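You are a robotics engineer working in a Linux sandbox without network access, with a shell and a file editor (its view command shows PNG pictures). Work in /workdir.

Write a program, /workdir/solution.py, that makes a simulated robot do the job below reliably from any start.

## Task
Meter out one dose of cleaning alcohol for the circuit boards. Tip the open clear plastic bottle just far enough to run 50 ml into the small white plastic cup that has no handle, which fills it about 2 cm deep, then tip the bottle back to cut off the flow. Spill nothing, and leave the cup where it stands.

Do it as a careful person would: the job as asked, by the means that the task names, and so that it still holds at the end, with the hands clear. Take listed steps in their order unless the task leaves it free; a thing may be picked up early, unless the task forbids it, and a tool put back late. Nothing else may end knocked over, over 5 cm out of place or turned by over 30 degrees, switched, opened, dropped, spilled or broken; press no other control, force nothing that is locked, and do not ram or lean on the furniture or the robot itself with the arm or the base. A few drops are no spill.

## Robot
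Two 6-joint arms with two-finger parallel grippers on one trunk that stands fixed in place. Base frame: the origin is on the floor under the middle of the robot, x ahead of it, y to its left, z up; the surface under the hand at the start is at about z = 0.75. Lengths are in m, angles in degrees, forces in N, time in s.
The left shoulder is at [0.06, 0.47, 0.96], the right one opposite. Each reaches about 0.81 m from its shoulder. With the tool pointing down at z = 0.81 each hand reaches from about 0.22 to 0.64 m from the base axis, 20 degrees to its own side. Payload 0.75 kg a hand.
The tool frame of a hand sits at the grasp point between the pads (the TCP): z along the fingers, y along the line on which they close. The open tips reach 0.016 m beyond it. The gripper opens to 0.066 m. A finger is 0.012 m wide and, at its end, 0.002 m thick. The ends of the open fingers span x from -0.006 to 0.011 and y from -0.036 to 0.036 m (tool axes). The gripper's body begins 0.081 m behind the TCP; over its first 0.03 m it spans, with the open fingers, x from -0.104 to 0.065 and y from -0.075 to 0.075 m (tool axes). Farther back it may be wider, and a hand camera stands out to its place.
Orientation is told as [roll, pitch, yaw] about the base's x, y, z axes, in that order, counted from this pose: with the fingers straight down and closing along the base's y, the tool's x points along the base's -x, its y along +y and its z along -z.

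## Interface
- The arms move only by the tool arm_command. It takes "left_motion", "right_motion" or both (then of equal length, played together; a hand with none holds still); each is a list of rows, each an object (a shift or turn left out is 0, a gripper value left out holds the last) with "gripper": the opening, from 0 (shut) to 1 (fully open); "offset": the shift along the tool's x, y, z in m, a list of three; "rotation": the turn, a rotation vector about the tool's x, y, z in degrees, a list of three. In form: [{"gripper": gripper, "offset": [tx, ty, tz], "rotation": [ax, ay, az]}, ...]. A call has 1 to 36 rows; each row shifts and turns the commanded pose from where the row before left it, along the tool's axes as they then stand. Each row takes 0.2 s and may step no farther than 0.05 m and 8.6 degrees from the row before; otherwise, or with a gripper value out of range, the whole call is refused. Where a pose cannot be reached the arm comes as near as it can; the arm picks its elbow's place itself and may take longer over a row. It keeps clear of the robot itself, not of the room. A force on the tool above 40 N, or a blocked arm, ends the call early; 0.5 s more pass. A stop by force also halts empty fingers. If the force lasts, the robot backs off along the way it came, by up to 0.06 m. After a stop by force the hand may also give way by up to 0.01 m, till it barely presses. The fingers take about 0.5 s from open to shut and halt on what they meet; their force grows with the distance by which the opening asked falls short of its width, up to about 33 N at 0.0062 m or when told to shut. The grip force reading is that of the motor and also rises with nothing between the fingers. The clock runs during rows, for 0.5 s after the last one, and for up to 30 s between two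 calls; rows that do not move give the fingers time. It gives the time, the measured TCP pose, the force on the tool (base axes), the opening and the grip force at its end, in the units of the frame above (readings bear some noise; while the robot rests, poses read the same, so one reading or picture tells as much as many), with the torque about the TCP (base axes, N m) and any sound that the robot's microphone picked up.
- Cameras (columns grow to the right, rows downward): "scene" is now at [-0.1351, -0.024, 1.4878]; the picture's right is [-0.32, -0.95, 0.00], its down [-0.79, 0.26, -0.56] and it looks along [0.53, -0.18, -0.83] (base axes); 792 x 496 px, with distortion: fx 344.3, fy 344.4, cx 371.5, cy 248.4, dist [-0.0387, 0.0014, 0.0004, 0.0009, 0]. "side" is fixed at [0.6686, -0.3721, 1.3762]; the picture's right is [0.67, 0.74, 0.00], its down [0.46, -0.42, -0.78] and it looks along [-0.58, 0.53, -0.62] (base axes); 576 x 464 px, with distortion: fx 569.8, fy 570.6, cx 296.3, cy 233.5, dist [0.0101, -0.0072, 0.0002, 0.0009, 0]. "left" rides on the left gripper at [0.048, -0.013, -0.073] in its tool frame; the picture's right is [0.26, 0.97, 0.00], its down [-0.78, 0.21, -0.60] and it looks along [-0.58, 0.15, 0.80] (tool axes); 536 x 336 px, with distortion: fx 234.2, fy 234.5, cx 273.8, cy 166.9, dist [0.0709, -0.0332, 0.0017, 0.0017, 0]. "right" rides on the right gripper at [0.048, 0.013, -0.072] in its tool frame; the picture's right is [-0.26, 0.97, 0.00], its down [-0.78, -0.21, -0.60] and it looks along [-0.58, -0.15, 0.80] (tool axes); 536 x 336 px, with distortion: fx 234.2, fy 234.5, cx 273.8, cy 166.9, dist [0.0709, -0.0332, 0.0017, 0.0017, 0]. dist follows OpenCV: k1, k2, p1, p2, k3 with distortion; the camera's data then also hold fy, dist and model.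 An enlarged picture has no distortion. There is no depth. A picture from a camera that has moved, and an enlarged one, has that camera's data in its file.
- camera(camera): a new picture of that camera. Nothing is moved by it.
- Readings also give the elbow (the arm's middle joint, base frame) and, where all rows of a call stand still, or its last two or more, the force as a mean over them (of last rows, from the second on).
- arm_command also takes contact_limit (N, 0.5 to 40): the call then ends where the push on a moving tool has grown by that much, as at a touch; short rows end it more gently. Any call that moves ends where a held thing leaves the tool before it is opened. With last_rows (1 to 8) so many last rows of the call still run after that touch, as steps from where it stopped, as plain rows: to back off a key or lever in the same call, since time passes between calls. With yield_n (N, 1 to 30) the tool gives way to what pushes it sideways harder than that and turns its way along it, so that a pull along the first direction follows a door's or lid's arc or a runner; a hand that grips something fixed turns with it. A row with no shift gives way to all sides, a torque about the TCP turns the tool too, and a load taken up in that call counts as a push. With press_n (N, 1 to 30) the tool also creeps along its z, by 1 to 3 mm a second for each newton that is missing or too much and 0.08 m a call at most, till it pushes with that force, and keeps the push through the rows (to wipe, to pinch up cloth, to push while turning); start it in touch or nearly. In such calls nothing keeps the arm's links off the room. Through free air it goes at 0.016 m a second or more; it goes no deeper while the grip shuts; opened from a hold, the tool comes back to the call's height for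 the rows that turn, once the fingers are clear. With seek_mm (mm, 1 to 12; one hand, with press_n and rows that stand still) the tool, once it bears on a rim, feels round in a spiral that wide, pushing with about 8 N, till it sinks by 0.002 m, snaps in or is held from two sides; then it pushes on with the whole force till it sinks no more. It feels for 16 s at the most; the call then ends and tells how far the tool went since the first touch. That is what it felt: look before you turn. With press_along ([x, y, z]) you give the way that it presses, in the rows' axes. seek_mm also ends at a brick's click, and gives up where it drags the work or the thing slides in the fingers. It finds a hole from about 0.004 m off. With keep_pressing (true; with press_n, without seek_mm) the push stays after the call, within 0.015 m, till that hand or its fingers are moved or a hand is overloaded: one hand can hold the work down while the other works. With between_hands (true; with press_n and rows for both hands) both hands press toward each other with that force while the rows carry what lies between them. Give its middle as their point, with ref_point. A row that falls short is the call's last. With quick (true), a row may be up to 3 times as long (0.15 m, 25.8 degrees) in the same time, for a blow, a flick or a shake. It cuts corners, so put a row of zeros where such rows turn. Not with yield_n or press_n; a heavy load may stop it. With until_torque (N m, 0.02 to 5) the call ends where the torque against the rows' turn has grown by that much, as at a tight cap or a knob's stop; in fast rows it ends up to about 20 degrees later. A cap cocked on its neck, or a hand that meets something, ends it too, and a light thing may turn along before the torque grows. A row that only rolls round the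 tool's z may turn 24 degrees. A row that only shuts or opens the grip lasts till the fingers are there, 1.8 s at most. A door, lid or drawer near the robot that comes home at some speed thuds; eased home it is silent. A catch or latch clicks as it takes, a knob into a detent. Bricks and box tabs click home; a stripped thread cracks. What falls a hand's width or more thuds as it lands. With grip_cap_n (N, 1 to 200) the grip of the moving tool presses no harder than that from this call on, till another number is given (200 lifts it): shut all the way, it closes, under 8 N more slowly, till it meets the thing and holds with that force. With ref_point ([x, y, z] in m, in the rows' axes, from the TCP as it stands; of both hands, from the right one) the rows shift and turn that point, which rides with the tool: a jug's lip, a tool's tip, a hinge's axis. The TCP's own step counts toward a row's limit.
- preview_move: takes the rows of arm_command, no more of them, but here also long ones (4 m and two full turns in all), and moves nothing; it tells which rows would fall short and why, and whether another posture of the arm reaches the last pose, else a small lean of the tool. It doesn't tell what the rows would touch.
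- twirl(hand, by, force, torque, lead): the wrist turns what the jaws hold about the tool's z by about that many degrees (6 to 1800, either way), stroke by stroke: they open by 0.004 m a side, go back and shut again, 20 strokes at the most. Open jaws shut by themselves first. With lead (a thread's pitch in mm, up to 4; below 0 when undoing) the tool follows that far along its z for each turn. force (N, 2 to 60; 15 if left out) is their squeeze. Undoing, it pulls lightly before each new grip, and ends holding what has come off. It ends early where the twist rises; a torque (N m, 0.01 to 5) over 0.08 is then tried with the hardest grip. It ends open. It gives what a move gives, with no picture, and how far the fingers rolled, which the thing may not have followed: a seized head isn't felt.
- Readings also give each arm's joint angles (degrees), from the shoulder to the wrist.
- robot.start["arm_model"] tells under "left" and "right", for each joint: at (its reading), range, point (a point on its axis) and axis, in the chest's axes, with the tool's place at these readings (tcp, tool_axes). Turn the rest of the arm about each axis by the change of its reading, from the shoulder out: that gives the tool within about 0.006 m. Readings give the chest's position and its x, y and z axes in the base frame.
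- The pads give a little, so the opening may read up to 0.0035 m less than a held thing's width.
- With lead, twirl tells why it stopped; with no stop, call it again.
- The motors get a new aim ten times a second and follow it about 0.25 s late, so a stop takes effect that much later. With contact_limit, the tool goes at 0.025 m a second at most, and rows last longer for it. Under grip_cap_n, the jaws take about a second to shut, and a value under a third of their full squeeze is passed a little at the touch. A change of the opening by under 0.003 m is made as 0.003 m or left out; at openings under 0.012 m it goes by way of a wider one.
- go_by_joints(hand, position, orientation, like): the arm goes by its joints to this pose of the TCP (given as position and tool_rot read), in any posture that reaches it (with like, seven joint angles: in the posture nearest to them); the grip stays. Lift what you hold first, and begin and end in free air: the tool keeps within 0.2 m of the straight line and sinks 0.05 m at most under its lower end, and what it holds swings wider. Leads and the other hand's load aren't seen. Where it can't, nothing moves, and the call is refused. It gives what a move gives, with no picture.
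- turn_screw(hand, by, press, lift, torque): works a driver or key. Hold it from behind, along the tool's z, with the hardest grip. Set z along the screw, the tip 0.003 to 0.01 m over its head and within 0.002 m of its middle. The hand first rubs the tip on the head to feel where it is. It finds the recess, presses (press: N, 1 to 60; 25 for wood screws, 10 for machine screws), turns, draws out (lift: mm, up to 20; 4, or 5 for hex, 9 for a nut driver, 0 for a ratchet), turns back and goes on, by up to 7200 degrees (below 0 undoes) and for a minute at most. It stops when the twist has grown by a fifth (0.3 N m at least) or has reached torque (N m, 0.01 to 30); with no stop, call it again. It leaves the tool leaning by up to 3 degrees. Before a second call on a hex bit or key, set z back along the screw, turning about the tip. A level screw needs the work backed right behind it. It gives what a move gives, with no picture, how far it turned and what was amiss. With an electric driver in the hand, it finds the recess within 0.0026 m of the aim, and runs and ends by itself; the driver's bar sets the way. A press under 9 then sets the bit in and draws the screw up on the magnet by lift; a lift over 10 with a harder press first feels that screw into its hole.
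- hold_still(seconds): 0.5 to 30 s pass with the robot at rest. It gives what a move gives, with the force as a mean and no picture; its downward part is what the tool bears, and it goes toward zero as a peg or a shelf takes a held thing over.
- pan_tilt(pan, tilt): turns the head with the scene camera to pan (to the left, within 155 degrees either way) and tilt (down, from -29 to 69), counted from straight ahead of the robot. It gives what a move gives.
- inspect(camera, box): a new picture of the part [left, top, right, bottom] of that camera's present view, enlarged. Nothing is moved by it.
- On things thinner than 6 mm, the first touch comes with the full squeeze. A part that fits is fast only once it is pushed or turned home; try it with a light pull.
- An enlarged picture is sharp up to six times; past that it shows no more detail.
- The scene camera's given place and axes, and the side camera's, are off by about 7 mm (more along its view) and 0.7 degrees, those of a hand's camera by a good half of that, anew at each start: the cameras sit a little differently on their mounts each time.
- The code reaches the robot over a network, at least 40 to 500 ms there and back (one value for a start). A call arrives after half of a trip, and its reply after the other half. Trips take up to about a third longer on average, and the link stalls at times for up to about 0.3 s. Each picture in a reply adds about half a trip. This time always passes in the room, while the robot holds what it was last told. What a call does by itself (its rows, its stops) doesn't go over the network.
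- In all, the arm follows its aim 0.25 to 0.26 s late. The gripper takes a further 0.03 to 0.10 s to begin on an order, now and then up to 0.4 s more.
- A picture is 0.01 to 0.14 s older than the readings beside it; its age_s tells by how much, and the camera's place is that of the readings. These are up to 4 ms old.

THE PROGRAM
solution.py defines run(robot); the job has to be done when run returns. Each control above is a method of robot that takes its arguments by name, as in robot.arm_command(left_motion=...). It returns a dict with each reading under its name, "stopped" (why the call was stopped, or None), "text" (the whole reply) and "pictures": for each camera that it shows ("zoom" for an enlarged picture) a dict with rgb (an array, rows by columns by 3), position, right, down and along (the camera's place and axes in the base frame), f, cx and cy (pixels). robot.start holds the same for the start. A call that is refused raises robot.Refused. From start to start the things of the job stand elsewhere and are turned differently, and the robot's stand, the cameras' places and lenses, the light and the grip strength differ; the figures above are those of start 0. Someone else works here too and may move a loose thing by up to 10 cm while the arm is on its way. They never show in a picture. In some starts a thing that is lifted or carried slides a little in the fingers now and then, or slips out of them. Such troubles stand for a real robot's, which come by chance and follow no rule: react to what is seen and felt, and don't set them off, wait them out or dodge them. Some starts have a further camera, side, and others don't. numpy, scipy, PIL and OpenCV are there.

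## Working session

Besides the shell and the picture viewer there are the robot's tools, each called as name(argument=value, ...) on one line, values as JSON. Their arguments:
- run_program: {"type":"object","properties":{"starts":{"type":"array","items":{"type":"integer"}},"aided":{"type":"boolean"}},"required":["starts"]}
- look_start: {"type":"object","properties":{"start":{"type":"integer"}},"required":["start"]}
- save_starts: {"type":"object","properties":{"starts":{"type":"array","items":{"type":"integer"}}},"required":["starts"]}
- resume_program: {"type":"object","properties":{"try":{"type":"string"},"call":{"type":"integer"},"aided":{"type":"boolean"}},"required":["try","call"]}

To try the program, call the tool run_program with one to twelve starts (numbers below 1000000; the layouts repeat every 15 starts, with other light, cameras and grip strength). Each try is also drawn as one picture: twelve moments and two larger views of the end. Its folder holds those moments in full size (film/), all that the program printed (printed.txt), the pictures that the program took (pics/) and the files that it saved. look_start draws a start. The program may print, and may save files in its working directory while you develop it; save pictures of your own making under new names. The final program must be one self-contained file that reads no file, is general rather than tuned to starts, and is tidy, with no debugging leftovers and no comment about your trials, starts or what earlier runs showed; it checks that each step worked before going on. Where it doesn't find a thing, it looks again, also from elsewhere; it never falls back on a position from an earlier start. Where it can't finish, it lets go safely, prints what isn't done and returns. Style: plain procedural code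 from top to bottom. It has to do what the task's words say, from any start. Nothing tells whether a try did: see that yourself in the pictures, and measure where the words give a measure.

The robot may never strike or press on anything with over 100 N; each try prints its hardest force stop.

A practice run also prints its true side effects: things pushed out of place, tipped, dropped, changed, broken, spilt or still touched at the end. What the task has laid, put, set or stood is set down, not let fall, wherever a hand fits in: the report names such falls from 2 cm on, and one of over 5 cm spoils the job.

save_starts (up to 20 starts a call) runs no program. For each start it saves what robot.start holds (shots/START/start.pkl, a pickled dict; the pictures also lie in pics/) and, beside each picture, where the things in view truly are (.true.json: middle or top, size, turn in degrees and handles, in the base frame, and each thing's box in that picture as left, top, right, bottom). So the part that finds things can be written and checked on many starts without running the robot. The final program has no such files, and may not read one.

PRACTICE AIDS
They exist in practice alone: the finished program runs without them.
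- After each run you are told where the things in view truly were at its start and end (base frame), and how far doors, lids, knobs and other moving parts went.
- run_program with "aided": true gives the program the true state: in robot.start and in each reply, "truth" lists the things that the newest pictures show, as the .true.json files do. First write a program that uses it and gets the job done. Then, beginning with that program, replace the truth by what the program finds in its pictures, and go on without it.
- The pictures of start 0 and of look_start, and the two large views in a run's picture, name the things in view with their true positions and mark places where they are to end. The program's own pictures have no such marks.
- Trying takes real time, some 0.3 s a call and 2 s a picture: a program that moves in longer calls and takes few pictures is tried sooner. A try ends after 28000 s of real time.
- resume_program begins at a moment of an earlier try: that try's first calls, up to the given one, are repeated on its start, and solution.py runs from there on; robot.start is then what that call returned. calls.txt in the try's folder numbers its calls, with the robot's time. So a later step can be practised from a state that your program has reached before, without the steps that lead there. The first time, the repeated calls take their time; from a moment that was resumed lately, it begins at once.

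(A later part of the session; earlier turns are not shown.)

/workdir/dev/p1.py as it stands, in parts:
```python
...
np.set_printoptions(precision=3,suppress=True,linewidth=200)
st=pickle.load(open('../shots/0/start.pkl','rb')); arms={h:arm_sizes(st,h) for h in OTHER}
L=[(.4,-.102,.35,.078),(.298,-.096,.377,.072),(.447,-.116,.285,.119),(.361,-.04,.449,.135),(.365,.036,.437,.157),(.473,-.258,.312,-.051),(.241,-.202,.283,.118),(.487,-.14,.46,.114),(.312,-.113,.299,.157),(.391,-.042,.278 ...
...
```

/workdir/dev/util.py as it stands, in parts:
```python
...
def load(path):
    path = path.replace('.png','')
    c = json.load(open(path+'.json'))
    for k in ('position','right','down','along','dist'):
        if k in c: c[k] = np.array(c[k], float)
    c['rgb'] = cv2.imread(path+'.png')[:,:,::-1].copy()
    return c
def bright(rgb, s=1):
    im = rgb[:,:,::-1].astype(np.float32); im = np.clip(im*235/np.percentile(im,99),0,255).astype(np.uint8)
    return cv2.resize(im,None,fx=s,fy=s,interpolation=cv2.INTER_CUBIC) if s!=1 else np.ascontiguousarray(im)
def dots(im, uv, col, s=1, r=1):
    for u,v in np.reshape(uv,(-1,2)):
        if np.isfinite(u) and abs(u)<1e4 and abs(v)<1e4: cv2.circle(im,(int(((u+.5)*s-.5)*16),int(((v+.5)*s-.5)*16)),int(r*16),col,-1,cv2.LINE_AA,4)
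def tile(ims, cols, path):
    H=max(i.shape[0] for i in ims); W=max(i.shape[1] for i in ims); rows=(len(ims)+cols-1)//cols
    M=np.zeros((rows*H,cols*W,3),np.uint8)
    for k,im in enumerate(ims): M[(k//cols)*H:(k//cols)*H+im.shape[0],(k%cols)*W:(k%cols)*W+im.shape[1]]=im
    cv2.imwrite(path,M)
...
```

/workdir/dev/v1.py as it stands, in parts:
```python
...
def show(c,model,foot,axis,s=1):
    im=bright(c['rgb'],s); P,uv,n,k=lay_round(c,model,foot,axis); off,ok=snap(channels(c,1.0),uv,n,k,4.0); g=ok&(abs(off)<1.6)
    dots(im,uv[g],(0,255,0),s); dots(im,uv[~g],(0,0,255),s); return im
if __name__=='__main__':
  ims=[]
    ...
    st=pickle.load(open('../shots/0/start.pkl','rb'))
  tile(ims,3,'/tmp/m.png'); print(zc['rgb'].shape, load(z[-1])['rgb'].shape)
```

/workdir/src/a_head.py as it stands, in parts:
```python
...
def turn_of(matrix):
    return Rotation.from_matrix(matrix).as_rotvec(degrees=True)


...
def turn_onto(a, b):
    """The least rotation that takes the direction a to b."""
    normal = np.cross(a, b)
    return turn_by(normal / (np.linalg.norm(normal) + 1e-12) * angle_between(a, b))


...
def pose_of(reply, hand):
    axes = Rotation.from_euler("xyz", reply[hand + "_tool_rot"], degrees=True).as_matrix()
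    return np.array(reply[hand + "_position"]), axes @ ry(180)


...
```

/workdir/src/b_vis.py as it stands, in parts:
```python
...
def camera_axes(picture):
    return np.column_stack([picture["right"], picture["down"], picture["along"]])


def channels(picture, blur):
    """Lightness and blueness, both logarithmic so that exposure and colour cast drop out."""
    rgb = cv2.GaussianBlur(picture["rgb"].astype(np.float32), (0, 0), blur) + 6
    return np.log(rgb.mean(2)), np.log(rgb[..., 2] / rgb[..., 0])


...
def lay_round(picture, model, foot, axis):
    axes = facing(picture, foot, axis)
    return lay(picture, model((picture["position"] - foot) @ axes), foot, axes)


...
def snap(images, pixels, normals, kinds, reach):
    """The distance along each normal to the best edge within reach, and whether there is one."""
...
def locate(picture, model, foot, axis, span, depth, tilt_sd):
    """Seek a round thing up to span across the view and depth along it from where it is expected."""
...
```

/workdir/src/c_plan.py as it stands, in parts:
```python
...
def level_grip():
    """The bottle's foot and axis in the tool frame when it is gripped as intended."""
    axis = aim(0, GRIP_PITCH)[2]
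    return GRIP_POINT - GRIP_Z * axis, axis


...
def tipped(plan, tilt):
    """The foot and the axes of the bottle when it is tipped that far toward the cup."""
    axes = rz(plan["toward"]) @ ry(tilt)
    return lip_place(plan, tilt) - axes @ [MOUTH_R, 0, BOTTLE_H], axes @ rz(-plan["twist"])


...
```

```bash
cd /workdir; cut -c1-250 runs/008_start0/log.txt
```

```text
  3.4 arm_command ['stopped', 'text', 'time', 'left_position', 'left_tool_rot', 'left_contact_force', 'left_wrist_torque', 'left_finger_gap', 'left_grip_force', 'left_joint angles', 'left_elbow', 'right_position', 'right_tool_rot', 'right_contact_for
  3.4 camera ['stopped', 'text', 'taken', 'truth', 'pictures'] taken
  3.4 lens left [-0.4  0.6  2. ]
  7.3 lens right [ 2.4  1.6 -1.6]
  9.1 pan_tilt ['stopped', 'text', 'time', 'left_position', 'left_tool_rot', 'left_contact_force', 'left_wrist_torque', 'left_finger_gap', 'left_grip_force', 'left_joint angles', 'left_elbow', 'right_position', 'right_tool_rot', 'right_contact_force'
  9.1 inspect ['stopped', 'text', '6.55 times; it has an f, cx and cy of its own', 'truth', 'pictures'] 6.55 times; it has an f, cx and cy of its own
  9.1 on_table scene bottle_edges [ 413.8 -102.4  750. ] 0.72
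  9.1 on_table scene cup_edges [364.8  77.9 750. ] 0.91
  9.1 found [ 413.8 -102.4  750. ] [364.8  77.9 750. ]
  9.1 plan {'hand': 'right', 'azimuth': 20, 'toward': 105, 'twist': 60}
 17.8 on_table scene cup_edges [364.9  77.9 750. ] 0.96
 17.8 bottle tool [-14.9 -14.9 181.4] ang [  0.2 -31.7  -0.5] 0.77 sag [1.1 2.  8.5] gap 0.0661 F [0.7, 1.8, 7.7] ([0.4, -0.102, 0.819], 0)
 20.8 bottle tool [-17.7   1.9  88.6] ang [-0.6 -2.8  1.2] 0.76 sag [2.2 2.6 8.1] gap 0.0661 F [1.5, 0.5, 4.9] ([0.4, -0.102, 0.819], 0)
 21.9 bottle tool [-7.5  1.7 86.6] ang [-0.5 -1.3  1.1] 0.78 sag [-1.1  0.9 -0.7] gap 0.0661 F [-0.6, 0.6, -1.0] ([0.4, -0.102, 0.819], 0)
 23.7 bottle tool [10.4  3.2 60.7] ang [ 0.2 -0.8 -0.3] 0.81 sag [-0.8 -1.6  5.7] gap 0.0661 F [-7.4, -9.0, 5.0] ([0.4, -0.102, 0.819], 0)
 25.5 bottle tool [ 4.4 -1.  31.2] ang [ 0.1  0.1 -0.2] 0.83 sag [-1.9  0.   5.1] gap 0.0661 F [-6.8, -9.1, 7.9] ([0.4, -0.102, 0.819], 0)
 26.9 bottle tool [ 7.1  1.7 12.8] ang [ 0.1  0.6 -0.3] 0.65 sag [-1.3 -0.8  7.6] gap 0.0661 F [-8.6, -9.7, 5.4] ([0.4, -0.102, 0.819], 0)
 28.3 bottle tool [ 4.3 -0.8 -3.5] ang [-0.1 -0.5  0.3] 0.79 sag [-1.2  0.2  7.1] gap 0.0661 F [-8.9, -9.9, 7.5] ([0.4, -0.102, 0.819], 0)
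 29.9 bottle tool [ 5.2 -1.1 -5.9] ang [-0.2 -1.   0.5] 0.76 sag [-0.7  0.5  7. ] gap 0.051 F [-6.5, -8.8, 6.3] ([0.398, -0.103, 0.819], 0)
 32.7 bottle tool [24.9 -0.8  5.8] ang [-0.2 -4.6  0.4] 0.77 sag [ -1.4  -4.2 -14.3] gap 0.0515 F [0.3, 1.3, -11.0] ([0.399, -0.105, 0.887], 3)
 38.6 watch turn [-2.3  0.9  0. ] off [-9.   7.  -5.8] 0.92
 41.3 bottle tool [26.7 -0.8  3.6] ang [-0.  -4.4  0.1] 0.69 sag [-3.1 -2.1  3.6] gap 0.0507 F [-8.7, -12.8, 3.4] ([0.368, -0.015, 0.915], 2)
 44.9 lip 0 tilt 40.0 (array([-11.1,   9.1,  -9. ]), array([ 0.5,  0.9, -0.4])) 0.69 fix [0. 0. 0.] [0. 0. 0.] ([0.377, -0.002, 0.878], 38)
 48.4 lip 1 tilt 58.0 (array([ 0.9, -2.5, -0.3]), array([ 1.7,  1.6, -2.8])) 0.57 fix [ -4.7 -10.5  -7.2] [-0.8  0.2 -0.3] ([0.371, -0.002, 0.845], 56)
 51.0 lip 2 tilt 62.0 (array([ 0.8,  1.9, -0.4]), array([ 0.4,  0.1, -0.8])) 0.70 fix [-3.  -9.2 -7.4] [-2.4  1.2 -2.6] ([0.372, -0.001, 0.84], 61)
 52.6 lip 3 tilt 66.0 (array([-1.5,  5.7, -3. ]), array([-0.4,  1.5,  0.8])) 0.63 fix [-3.  -9.2 -7.4] [-2.4  1.2 -2.6] ([0.373, -0.002, 0.832], 65)
 54.2 lip 4 tilt 70.0 (array([-1. ,  3.4, -5.7]), array([-0.1,  1.9,  0.3])) 0.65 fix [ -5.6 -10.7  -9. ] [-2.4  1.2 -2.6] ([0.372, -0.003, 0.828], 69)
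 55.6 lip 5 tilt 73.0 (array([-1.6,  2. , -9.8]), array([ 0. ,  1.9, -0.1])) 0.68 fix [ -7.1 -11.6 -11.8] [-2.4  1.2 -2.6] ([0.372, -0.003, 0.83], 72)
 57.0 lip 6 tilt 76.0 None 0.36 fix [ -7.8 -12.6 -16.8] [-2.4  1.2 -2.6] ([0.371, -0.006, 0.809], 72)
 58.2 lip 7 tilt 78.0 None 0.42 fix [ -7.8 -12.6 -16.8] [-2.4  1.2 -2.6] ([0.371, -0.006, 0.811], 74)
 59.4 lip 8 tilt 80.0 None 0.34 fix [ -7.8 -12.6 -16.8] [-2.4  1.2 -2.6] ([0.371, -0.007, 0.813], 76)
 60.4 lip 9 tilt 81.0 (array([-2.5,  1.1, -0.8]), array([ 0.1,  7.9, -0.4])) 0.50 fix [ -7.8 -12.6 -16.8] [-2.4  1.2 -2.6] ([0.372, -0.006, 0.815], 77)
 61.4 lip 10 tilt 82.0 (array([-2.2,  0.8, -0.5]), array([ 0.1,  7.8, -0.6])) 0.53 fix [ -7.8 -12.6 -16.8] [-2.4  1.2 -2.6] ([0.371, -0.006, 0.816], 78)
 62.4 lip 11 tilt 83.0 (array([-0.3, -1.4,  2.4]), array([ 0.2,  6. , -1.8])) 0.54 fix [ -7.8 -12.6 -16.8] [-2.4  1.2 -2.6] ([0.372, -0.007, 0.818], 79)
 63.4 lip 12 tilt 84.0 (array([-1.1, -0.4,  2.4]), array([ 0.1,  5.7, -1.2])) 0.50 fix [ -7.8 -12.6 -16.8] [-2.4  1.2 -2.6] ([0.372, -0.007, 0.818], 80)
 64.4 lip 13 tilt 85.0 None 0.42 fix [ -7.8 -12.6 -16.8] [-2.4  1.2 -2.6] ([0.372, -0.007, 0.82], 82)
 65.4 lip 14 tilt 86.0 (array([-0.4, -1.2,  2.9]), array([ 0.1,  5.5, -0.9])) 0.50 fix [ -7.8 -12.6 -16.8] [-2.4  1.2 -2.6] ([0.372, -0.006, 0.821], 82)
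 66.4 lip 15 tilt 87.0 (array([ 0.3, -2.9,  5.4]), array([ 0.1,  5.3, -1.7])) 0.50 fix [ -7.8 -12.6 -16.8] [-2.4  1.2 -2.6] ([0.372, -0.006, 0.821], 83)
 67.5 lip 16 tilt 88.0 (array([ 2.2, -4.7,  5.6]), array([ 0.2,  3.1, -4.4])) 0.52 fix [ -6.4 -12.1 -14. ] [-2.4  1.2 -2.6] ([0.373, -0.005, 0.826], 84)
 68.5 lip 17 tilt 89.0 (array([ 1. , -3.6,  2.9]), array([ 0.1,  2. , -5.1])) 0.48 fix [ -4.4 -10.4 -11.2] [-2.4  1.2 -2.6] ([0.374, -0.003, 0.83], 85)
 69.5 lip 18 tilt 90.0 None 0.44 fix [-2.8 -9.5 -9.8] [-2.4  1.2 -2.6] ([0.375, -0.001, 0.833], 87)
 70.5 lip 19 tilt 91.0 None 0.44 fix [-2.8 -9.5 -9.8] [-2.4  1.2 -2.6] ([0.376, -0.001, 0.834], 87)
 71.5 lip 20 tilt 92.0 (array([ 0.6, -1.2,  1.9]), array([-0.2,  2.2, -5.8])) 0.48 fix [-2.8 -9.5 -9.8] [-2.4  1.2 -2.6] ([0.376, -0.002, 0.835], 88)
 72.6 lip 21 tilt 93.0 (array([0.3, 1.2, 2. ]), array([-0.3,  0.9, -5.1])) 0.49 fix [-2.8 -9.5 -9.8] [-2.4  1.2 -2.6] ([0.377, -0.001, 0.836], 90)
 73.8 lip 22 tilt 94.0 None 0.35 fix [-2.8 -9.5 -9.8] [-2.4  1.2 -2.6] ([0.377, -0.001, 0.838], 91)
 73.8 lip 23 tilt 94.0 (array([0.7, 0. , 1.7]), array([-0.4,  1.8, -6.1])) 0.50 fix [-2.8 -9.5 -9.8] [-2.4  1.2 -2.6] ([0.377, -0.001, 0.838], 91)
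 73.8 lip 24 tilt 94.0 (array([ 1.2, -0.9,  2.3]), array([-0.5,  2. , -6.8])) 0.49 fix [-2.8 -9.5 -9.8] [-2.4  1.2 -2.6] ([0.377, -0.001, 0.838], 91)
 73.8 lip 25 tilt 94.0 (array([0.3, 0.4, 1.3]), array([-0.4,  1.6, -5. ])) 0.48 fix [-2.8 -9.5 -9.8] [-2.4  1.2 -2.6] ([0.377, -0.001, 0.838], 91)
 75.8 lip 26 tilt 80.0 None 0.20 fix [-2.8 -9.5 -9.8] [-2.4  1.2 -2.6] ([0.374, -0.006, 0.8], 79)
 75.8 lip 27 tilt 80.0 None 0.24 fix [-2.8 -9.5 -9.8] [-2.4  1.2 -2.6] ([0.374, -0.006, 0.8], 79)
 89.7 bottle tool [29.8 -0.7 12.4] ang [ -1.4 -19.    3. ] 0.48 sag [-0.6  3.7 -9.9] gap 0.0501 F [10.6, 12.8, -6.9] ([0.4, -0.096, 0.91], 21)
 96.5 put [ 1.4  1.  -1.7] [-1.6 -0.3  3.4]
```

```bash
cd /workdir/dev; cat > lg.py <<'E'
exec(open('v1.py').read().split("if __name__")[0]); exec(open('../src/c_plan.py').read())
import sys
def logs(d):
    L=pickle.load(open(glob.glob(f'../runs/{d}*')[0]+'/log.pkl','rb'))
    for e in L: e['picture']['rgb']=cv2.imdecode(e['picture']['rgb'],1)
    return L
if __name__=='__main__':
    L=logs(sys.argv[1]); ims=[]
    for k in map(int,sys.argv[2].split(',')):
        e=L[k]; c=e['picture']; foot,axes=tipped(e['plan'],e['plan']['tilt'])
        f,a,s=locate(c,bottle_edges,foot,axes[:,2],0.03,0.024,5.0)
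        im=show(c,bottle_edges,f,a) if len(sys.argv)>3 else bright(c['rgb'])
        cv2.putText(im,'%d tilt %.1f'%(k,e['plan']['tilt']),(5,14),0,.5,(0,255,255)); ims.append(im)
    tile(ims,3,'/tmp/m.png')
E
python3 lg.py 008 0,1,4,5,6,12,18,22,26 fit; ls ../runs/008_start0/pics | head -60 | grep png | tr '\n' ' '; tail -n +20 ../runs/008_start0/calls.txt | head -50 | tr '\n' ';'
```

```text
000_left.png 000_right.png 000_scene.png 000_side.png 002_left.png 005_right.png 007_scene.png 008_zoom.png 009_zoom.png 012_scene.png 013_zoom.png 014_right.png 016_right.png 018_right.png 021_right.png 023_right.png 025_right.png 027_right.png 030_right.png 032_right.png 033_right.png 036_left.png 037_zoom.png 039_right.png 042_zoom.png 045_zoom.png 049_zoom.png 051_zoom.png 053_zoom.png 055_zoom.png 20 25.6 s camera;21 26.9 s arm_command;22 27.0 s camera;23 28.3 s arm_command;24 28.4 s camera;25 29.9 s arm_command;26 30.0 s camera;27 32.7 s arm_command;28 32.8 s camera;29 33.0 s camera;30 38.6 s arm_command;31 38.7 s camera;32 39.1 s inspect;33 41.3 s arm_command;34 41.3 s camera;35 44.9 s arm_command;36 45.0 s inspect;37 46.6 s arm_command;38 48.4 s arm_command;39 48.5 s inspect;40 49.6 s arm_command;41 51.0 s arm_command;42 51.1 s inspect;43 52.6 s arm_command;44 52.7 s inspect;45 54.2 s arm_command;46 54.3 s inspect;47 55.6 s arm_command;48 55.7 s inspect;49 57.0 s arm_command;50 57.1 s inspect;51 58.2 s arm_command;52 58.3 s inspect;53 59.4 s arm_command;54 59.5 s inspect;55 60.4 s arm_command;56 60.5 s inspect;57 61.4 s arm_command;58 61.5 s inspect;59 62.4 s arm_command;60 62.5 s inspect;61 63.4 s arm_command;62 63.5 s inspect;63 64.4 s arm_command;64 64.5 s inspect;65 65.4 s arm_command;66 65.5 s inspect;67 66.4 s arm_command;68 66.5 s inspect;69 67.5 s arm_command;
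```

View /tmp/m.png

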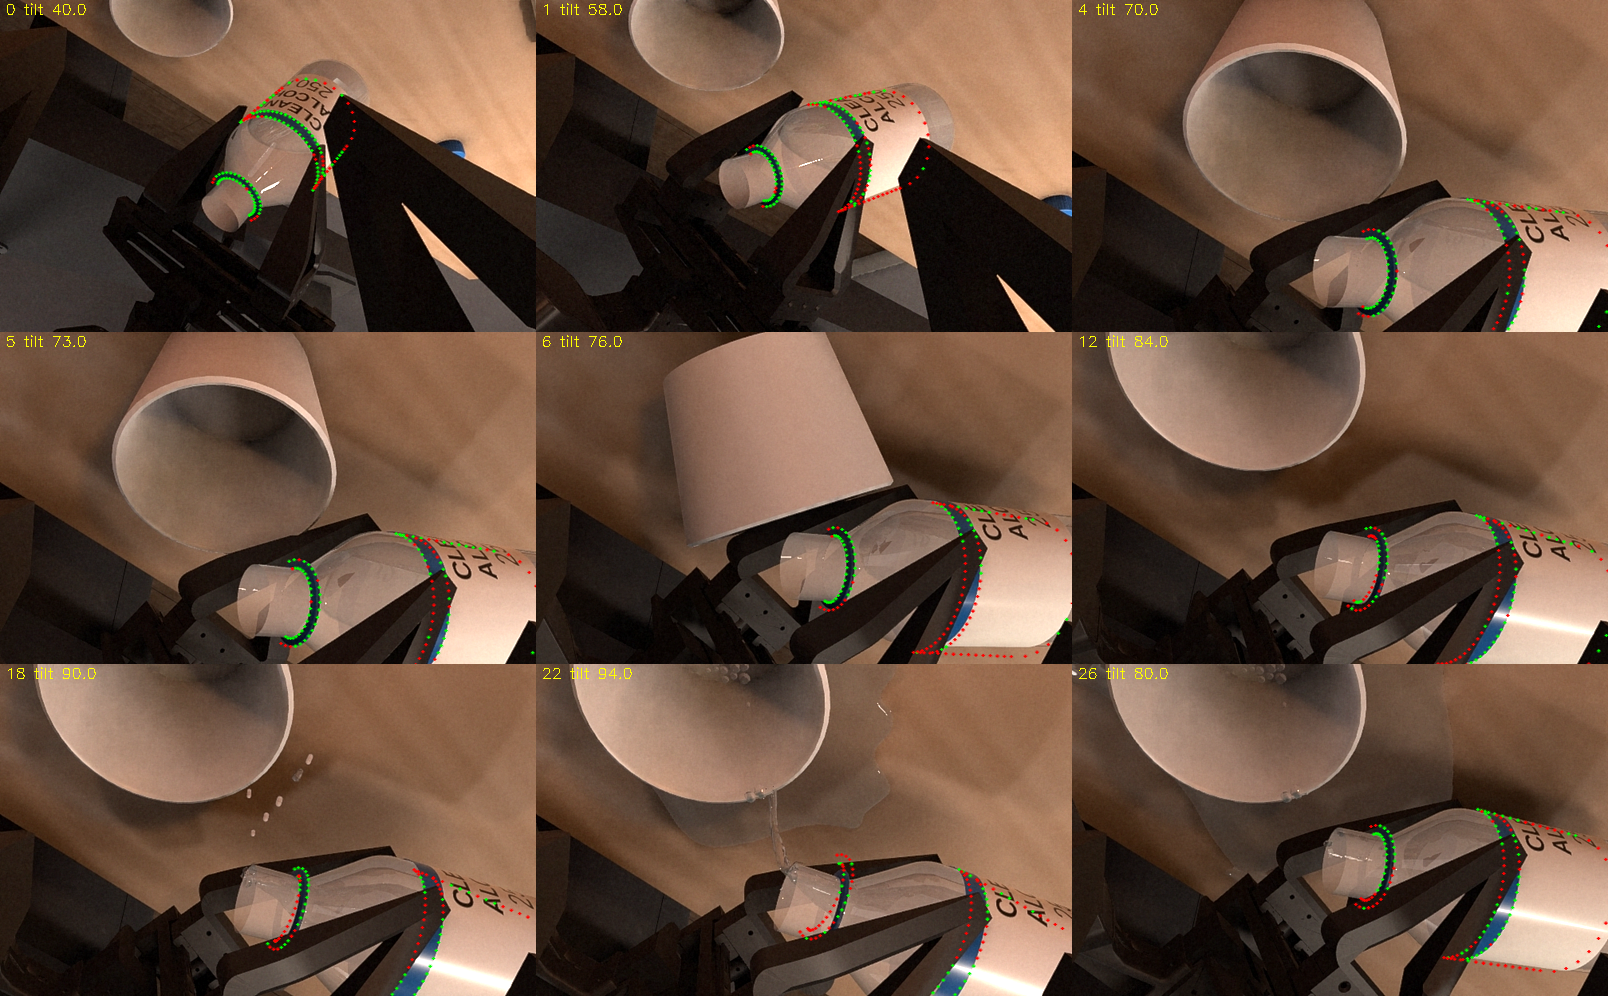

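View /workdir/runs/008_start0/film.png

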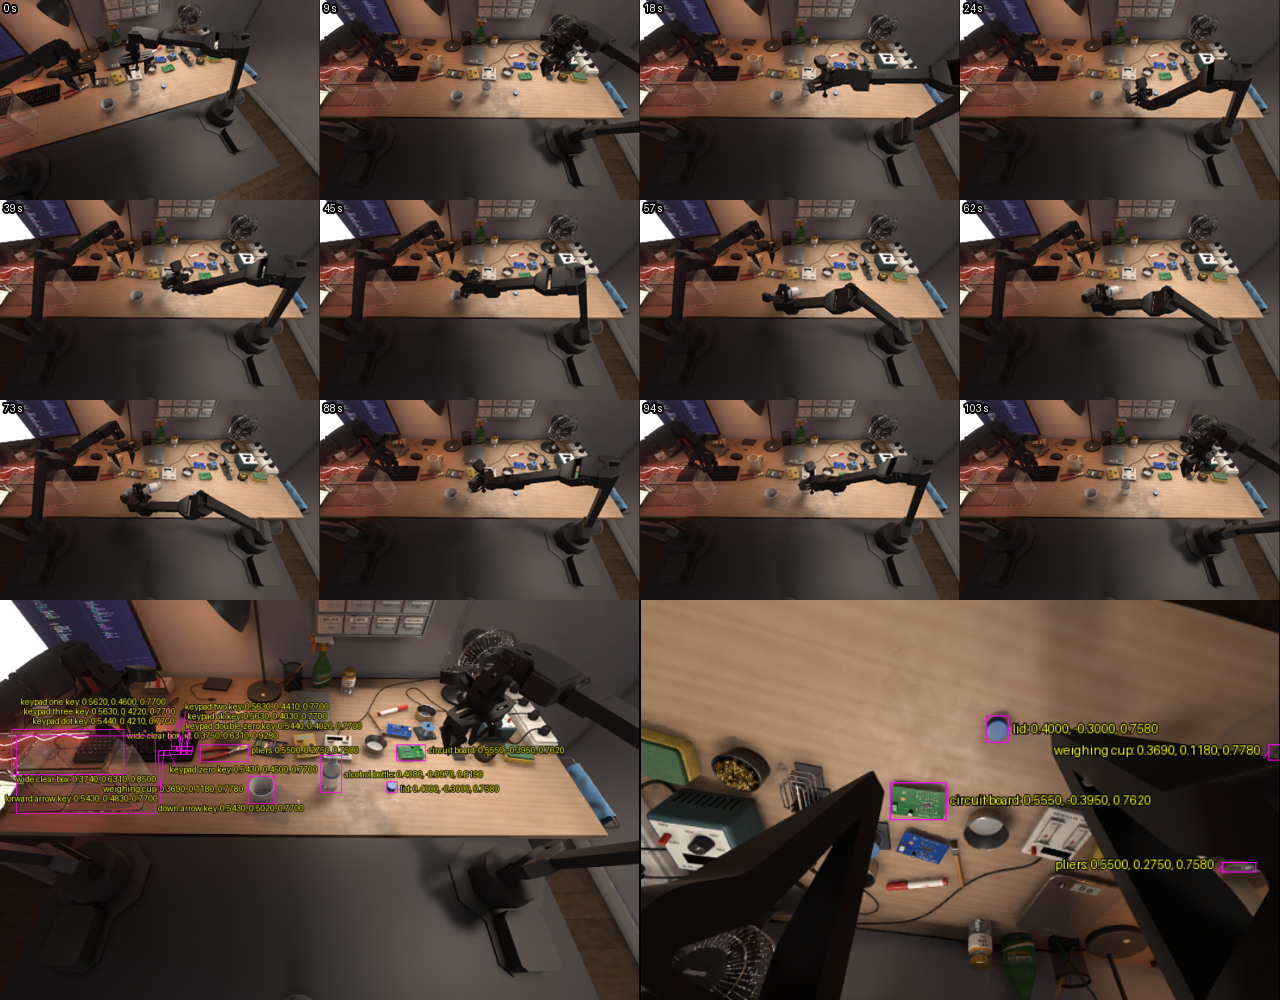

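```bash
cd /workdir/dev; cat > h1.py <<'E'
exec(open('lg.py').read().split("if __name__")[0])
st=pickle.load(open('../shots/0/start.pkl','rb')); c0=st['pictures']['right']; p,R=pose_of(st,'right')
tool=dict(zip(('right','down','along'),(R.T@camera_axes(c0)).T),position=(c0['position']-p)@R+np.array([2.4,1.6,-1.6])/1000)
ims=[]
for f in sorted(glob.glob('../runs/005_start0/pics/*right.png'))[2:]+[f'../runs/008_start0/pics/{k}_right.png' for k in ('027','030','032','033','039')]+sorted(glob.glob('../runs/008_start0/pics/*right.png'))[-2:]:
    c=dict(load(f),**tool); foot,axis=level_grip(); f2,a,s=locate(c,bottle_edges,foot,axis,0.03,0.015,10.0)
    print(f[8:],'grip z %.1f'%(-f2@a*1000),(f2-a*(f2@a))*1000,turn_of(turn_onto(axis,a)),round(s,2)); im=show(c,bottle_edges,f2,a); cv2.putText(im,f[8:],(5,14),0,.5,(0,255,255)); ims.append(im)
tile(ims,4,'/tmp/m.png')
E
python3 h1.py; grep -n "grip\|lift" ../runs/004_start0/printed.txt | head; cat ../runs/008_start0/printed.txt
```

```text
8:grip t 17.5 err [-3.65 -2.67 -5.54] [-0.6  0.9  0. ] q [31.7, 37.2, 0.0, 116.1, 116.4, 49.0, -152.7] F [-6.4, -5.6, 4.9] gap 0.0552 19.0
10:lift t 19.1 err [ -4.   -2.1 -20.2] [-1.4  1.8  0.1] q [31.6, 33.7, 0.0, 117.3, 113.4, 47.5, -148.4] F [10.8, 7.7, -14.3] gap 0.0552 19.2Traceback (most recent call last):
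  File "/workdir/dev/h1.py", line 1, in <module>
    exec(open('lg.py').read().split("if __name__")[0])
    ~~~~^^^^^^^^^^^^^^^^^^^^^^^^^^^^^^^^^^^^^^^^^^^^^^
  File "<string>", line 1
    exec(open('v1.py').read().split("
                                    ^
SyntaxError: unterminated string literal (detected at line 1)
```

View /tmp/m.png

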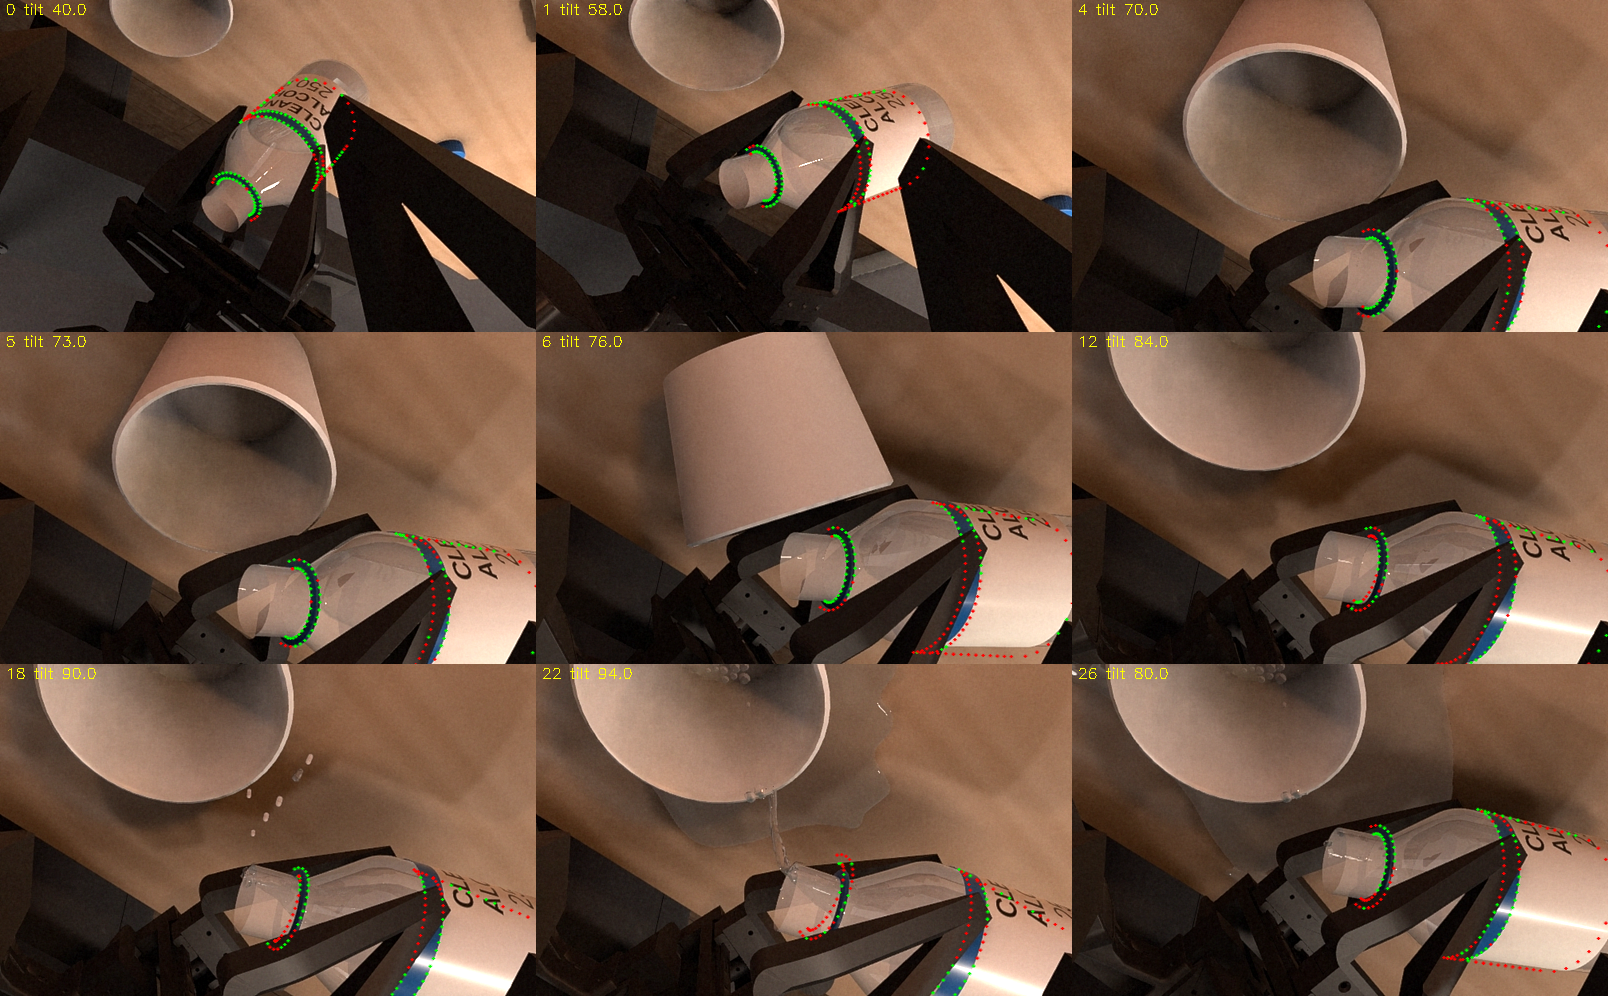

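```bash
cd /workdir/dev; cat > env.py <<'E'
from util import *
import glob,pickle,time,sys
for _f in ('a_head','b_vis','c_plan','d_steps','e_pour'): exec(open(f'/workdir/src/{_f}.py').read())
np.set_printoptions(precision=3,suppress=True,linewidth=200)
def show(c,model,foot,axis,s=1):
    im=bright(c['rgb'],s); P,uv,n,k=lay_round(c,model,foot,axis); off,ok=snap(channels(c,1.0),uv,n,k,4.0); g=ok&(abs(off)<1.6)
    dots(im,uv[g],(0,255,0),s); dots(im,uv[~g],(0,0,255),s); return im
def logs(d):
    L=pickle.load(open(glob.glob(f'/workdir/runs/{d}*')[0]+'/log.pkl','rb'))
    for e in L: e['picture']['rgb']=cv2.imdecode(e['picture']['rgb'],1)
    return L
def label(im,t): cv2.putText(im,t,(5,14),0,.5,(0,255,255)); return im
E
sed -i '1s/.*/exec(open("env.py").read())/' h1.py; python3 h1.py
```

```text
005_start0/pics/018_right.png grip z 51.2 [-1.773 -3.492  3.445] [-0.528 -3.365  1.132] 0.85
005_start0/pics/021_right.png grip z 50.9 [-1.694 -1.43   3.183] [-0.518 -3.517  1.11 ] 0.8
005_start0/pics/025_right.png grip z 50.9 [-1.673 -1.422  3.12 ] [-0.478 -3.649  1.026] 0.74
005_start0/pics/029_right.png grip z 52.2 [-1.808 -1.324  3.217] [-0.245 -4.542  0.526] 0.71
008_start0/pics/027_right.png grip z 70.4 [ 2.151 -0.773 -4.5  ] [-0.139 -0.499  0.297] 0.79
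008_start0/pics/030_right.png grip z 70.0 [ 3.332 -1.135 -6.779] [-0.286 -1.07   0.613] 0.73
008_start0/pics/032_right.png grip z 92.5 [ 3.604 -0.945 -6.327] [-0.145 -4.62   0.312] 0.74
008_start0/pics/033_right.png grip z 92.6 [ 3.536 -1.071 -6.232] [-0.214 -4.494  0.46 ] 0.79
008_start0/pics/039_right.png grip z 95.0 [ 0.096  1.045 -0.154] [ 0.441 -0.841 -0.945] 0.35
008_start0/pics/039_right.png grip z 95.0 [ 0.096  1.045 -0.154] [ 0.441 -0.841 -0.945] 0.35
008_start0/pics/106_right.png grip z 56.8 [-3.533 -5.004  7.331] [-1.389 -2.753  2.98 ] 0.26
```

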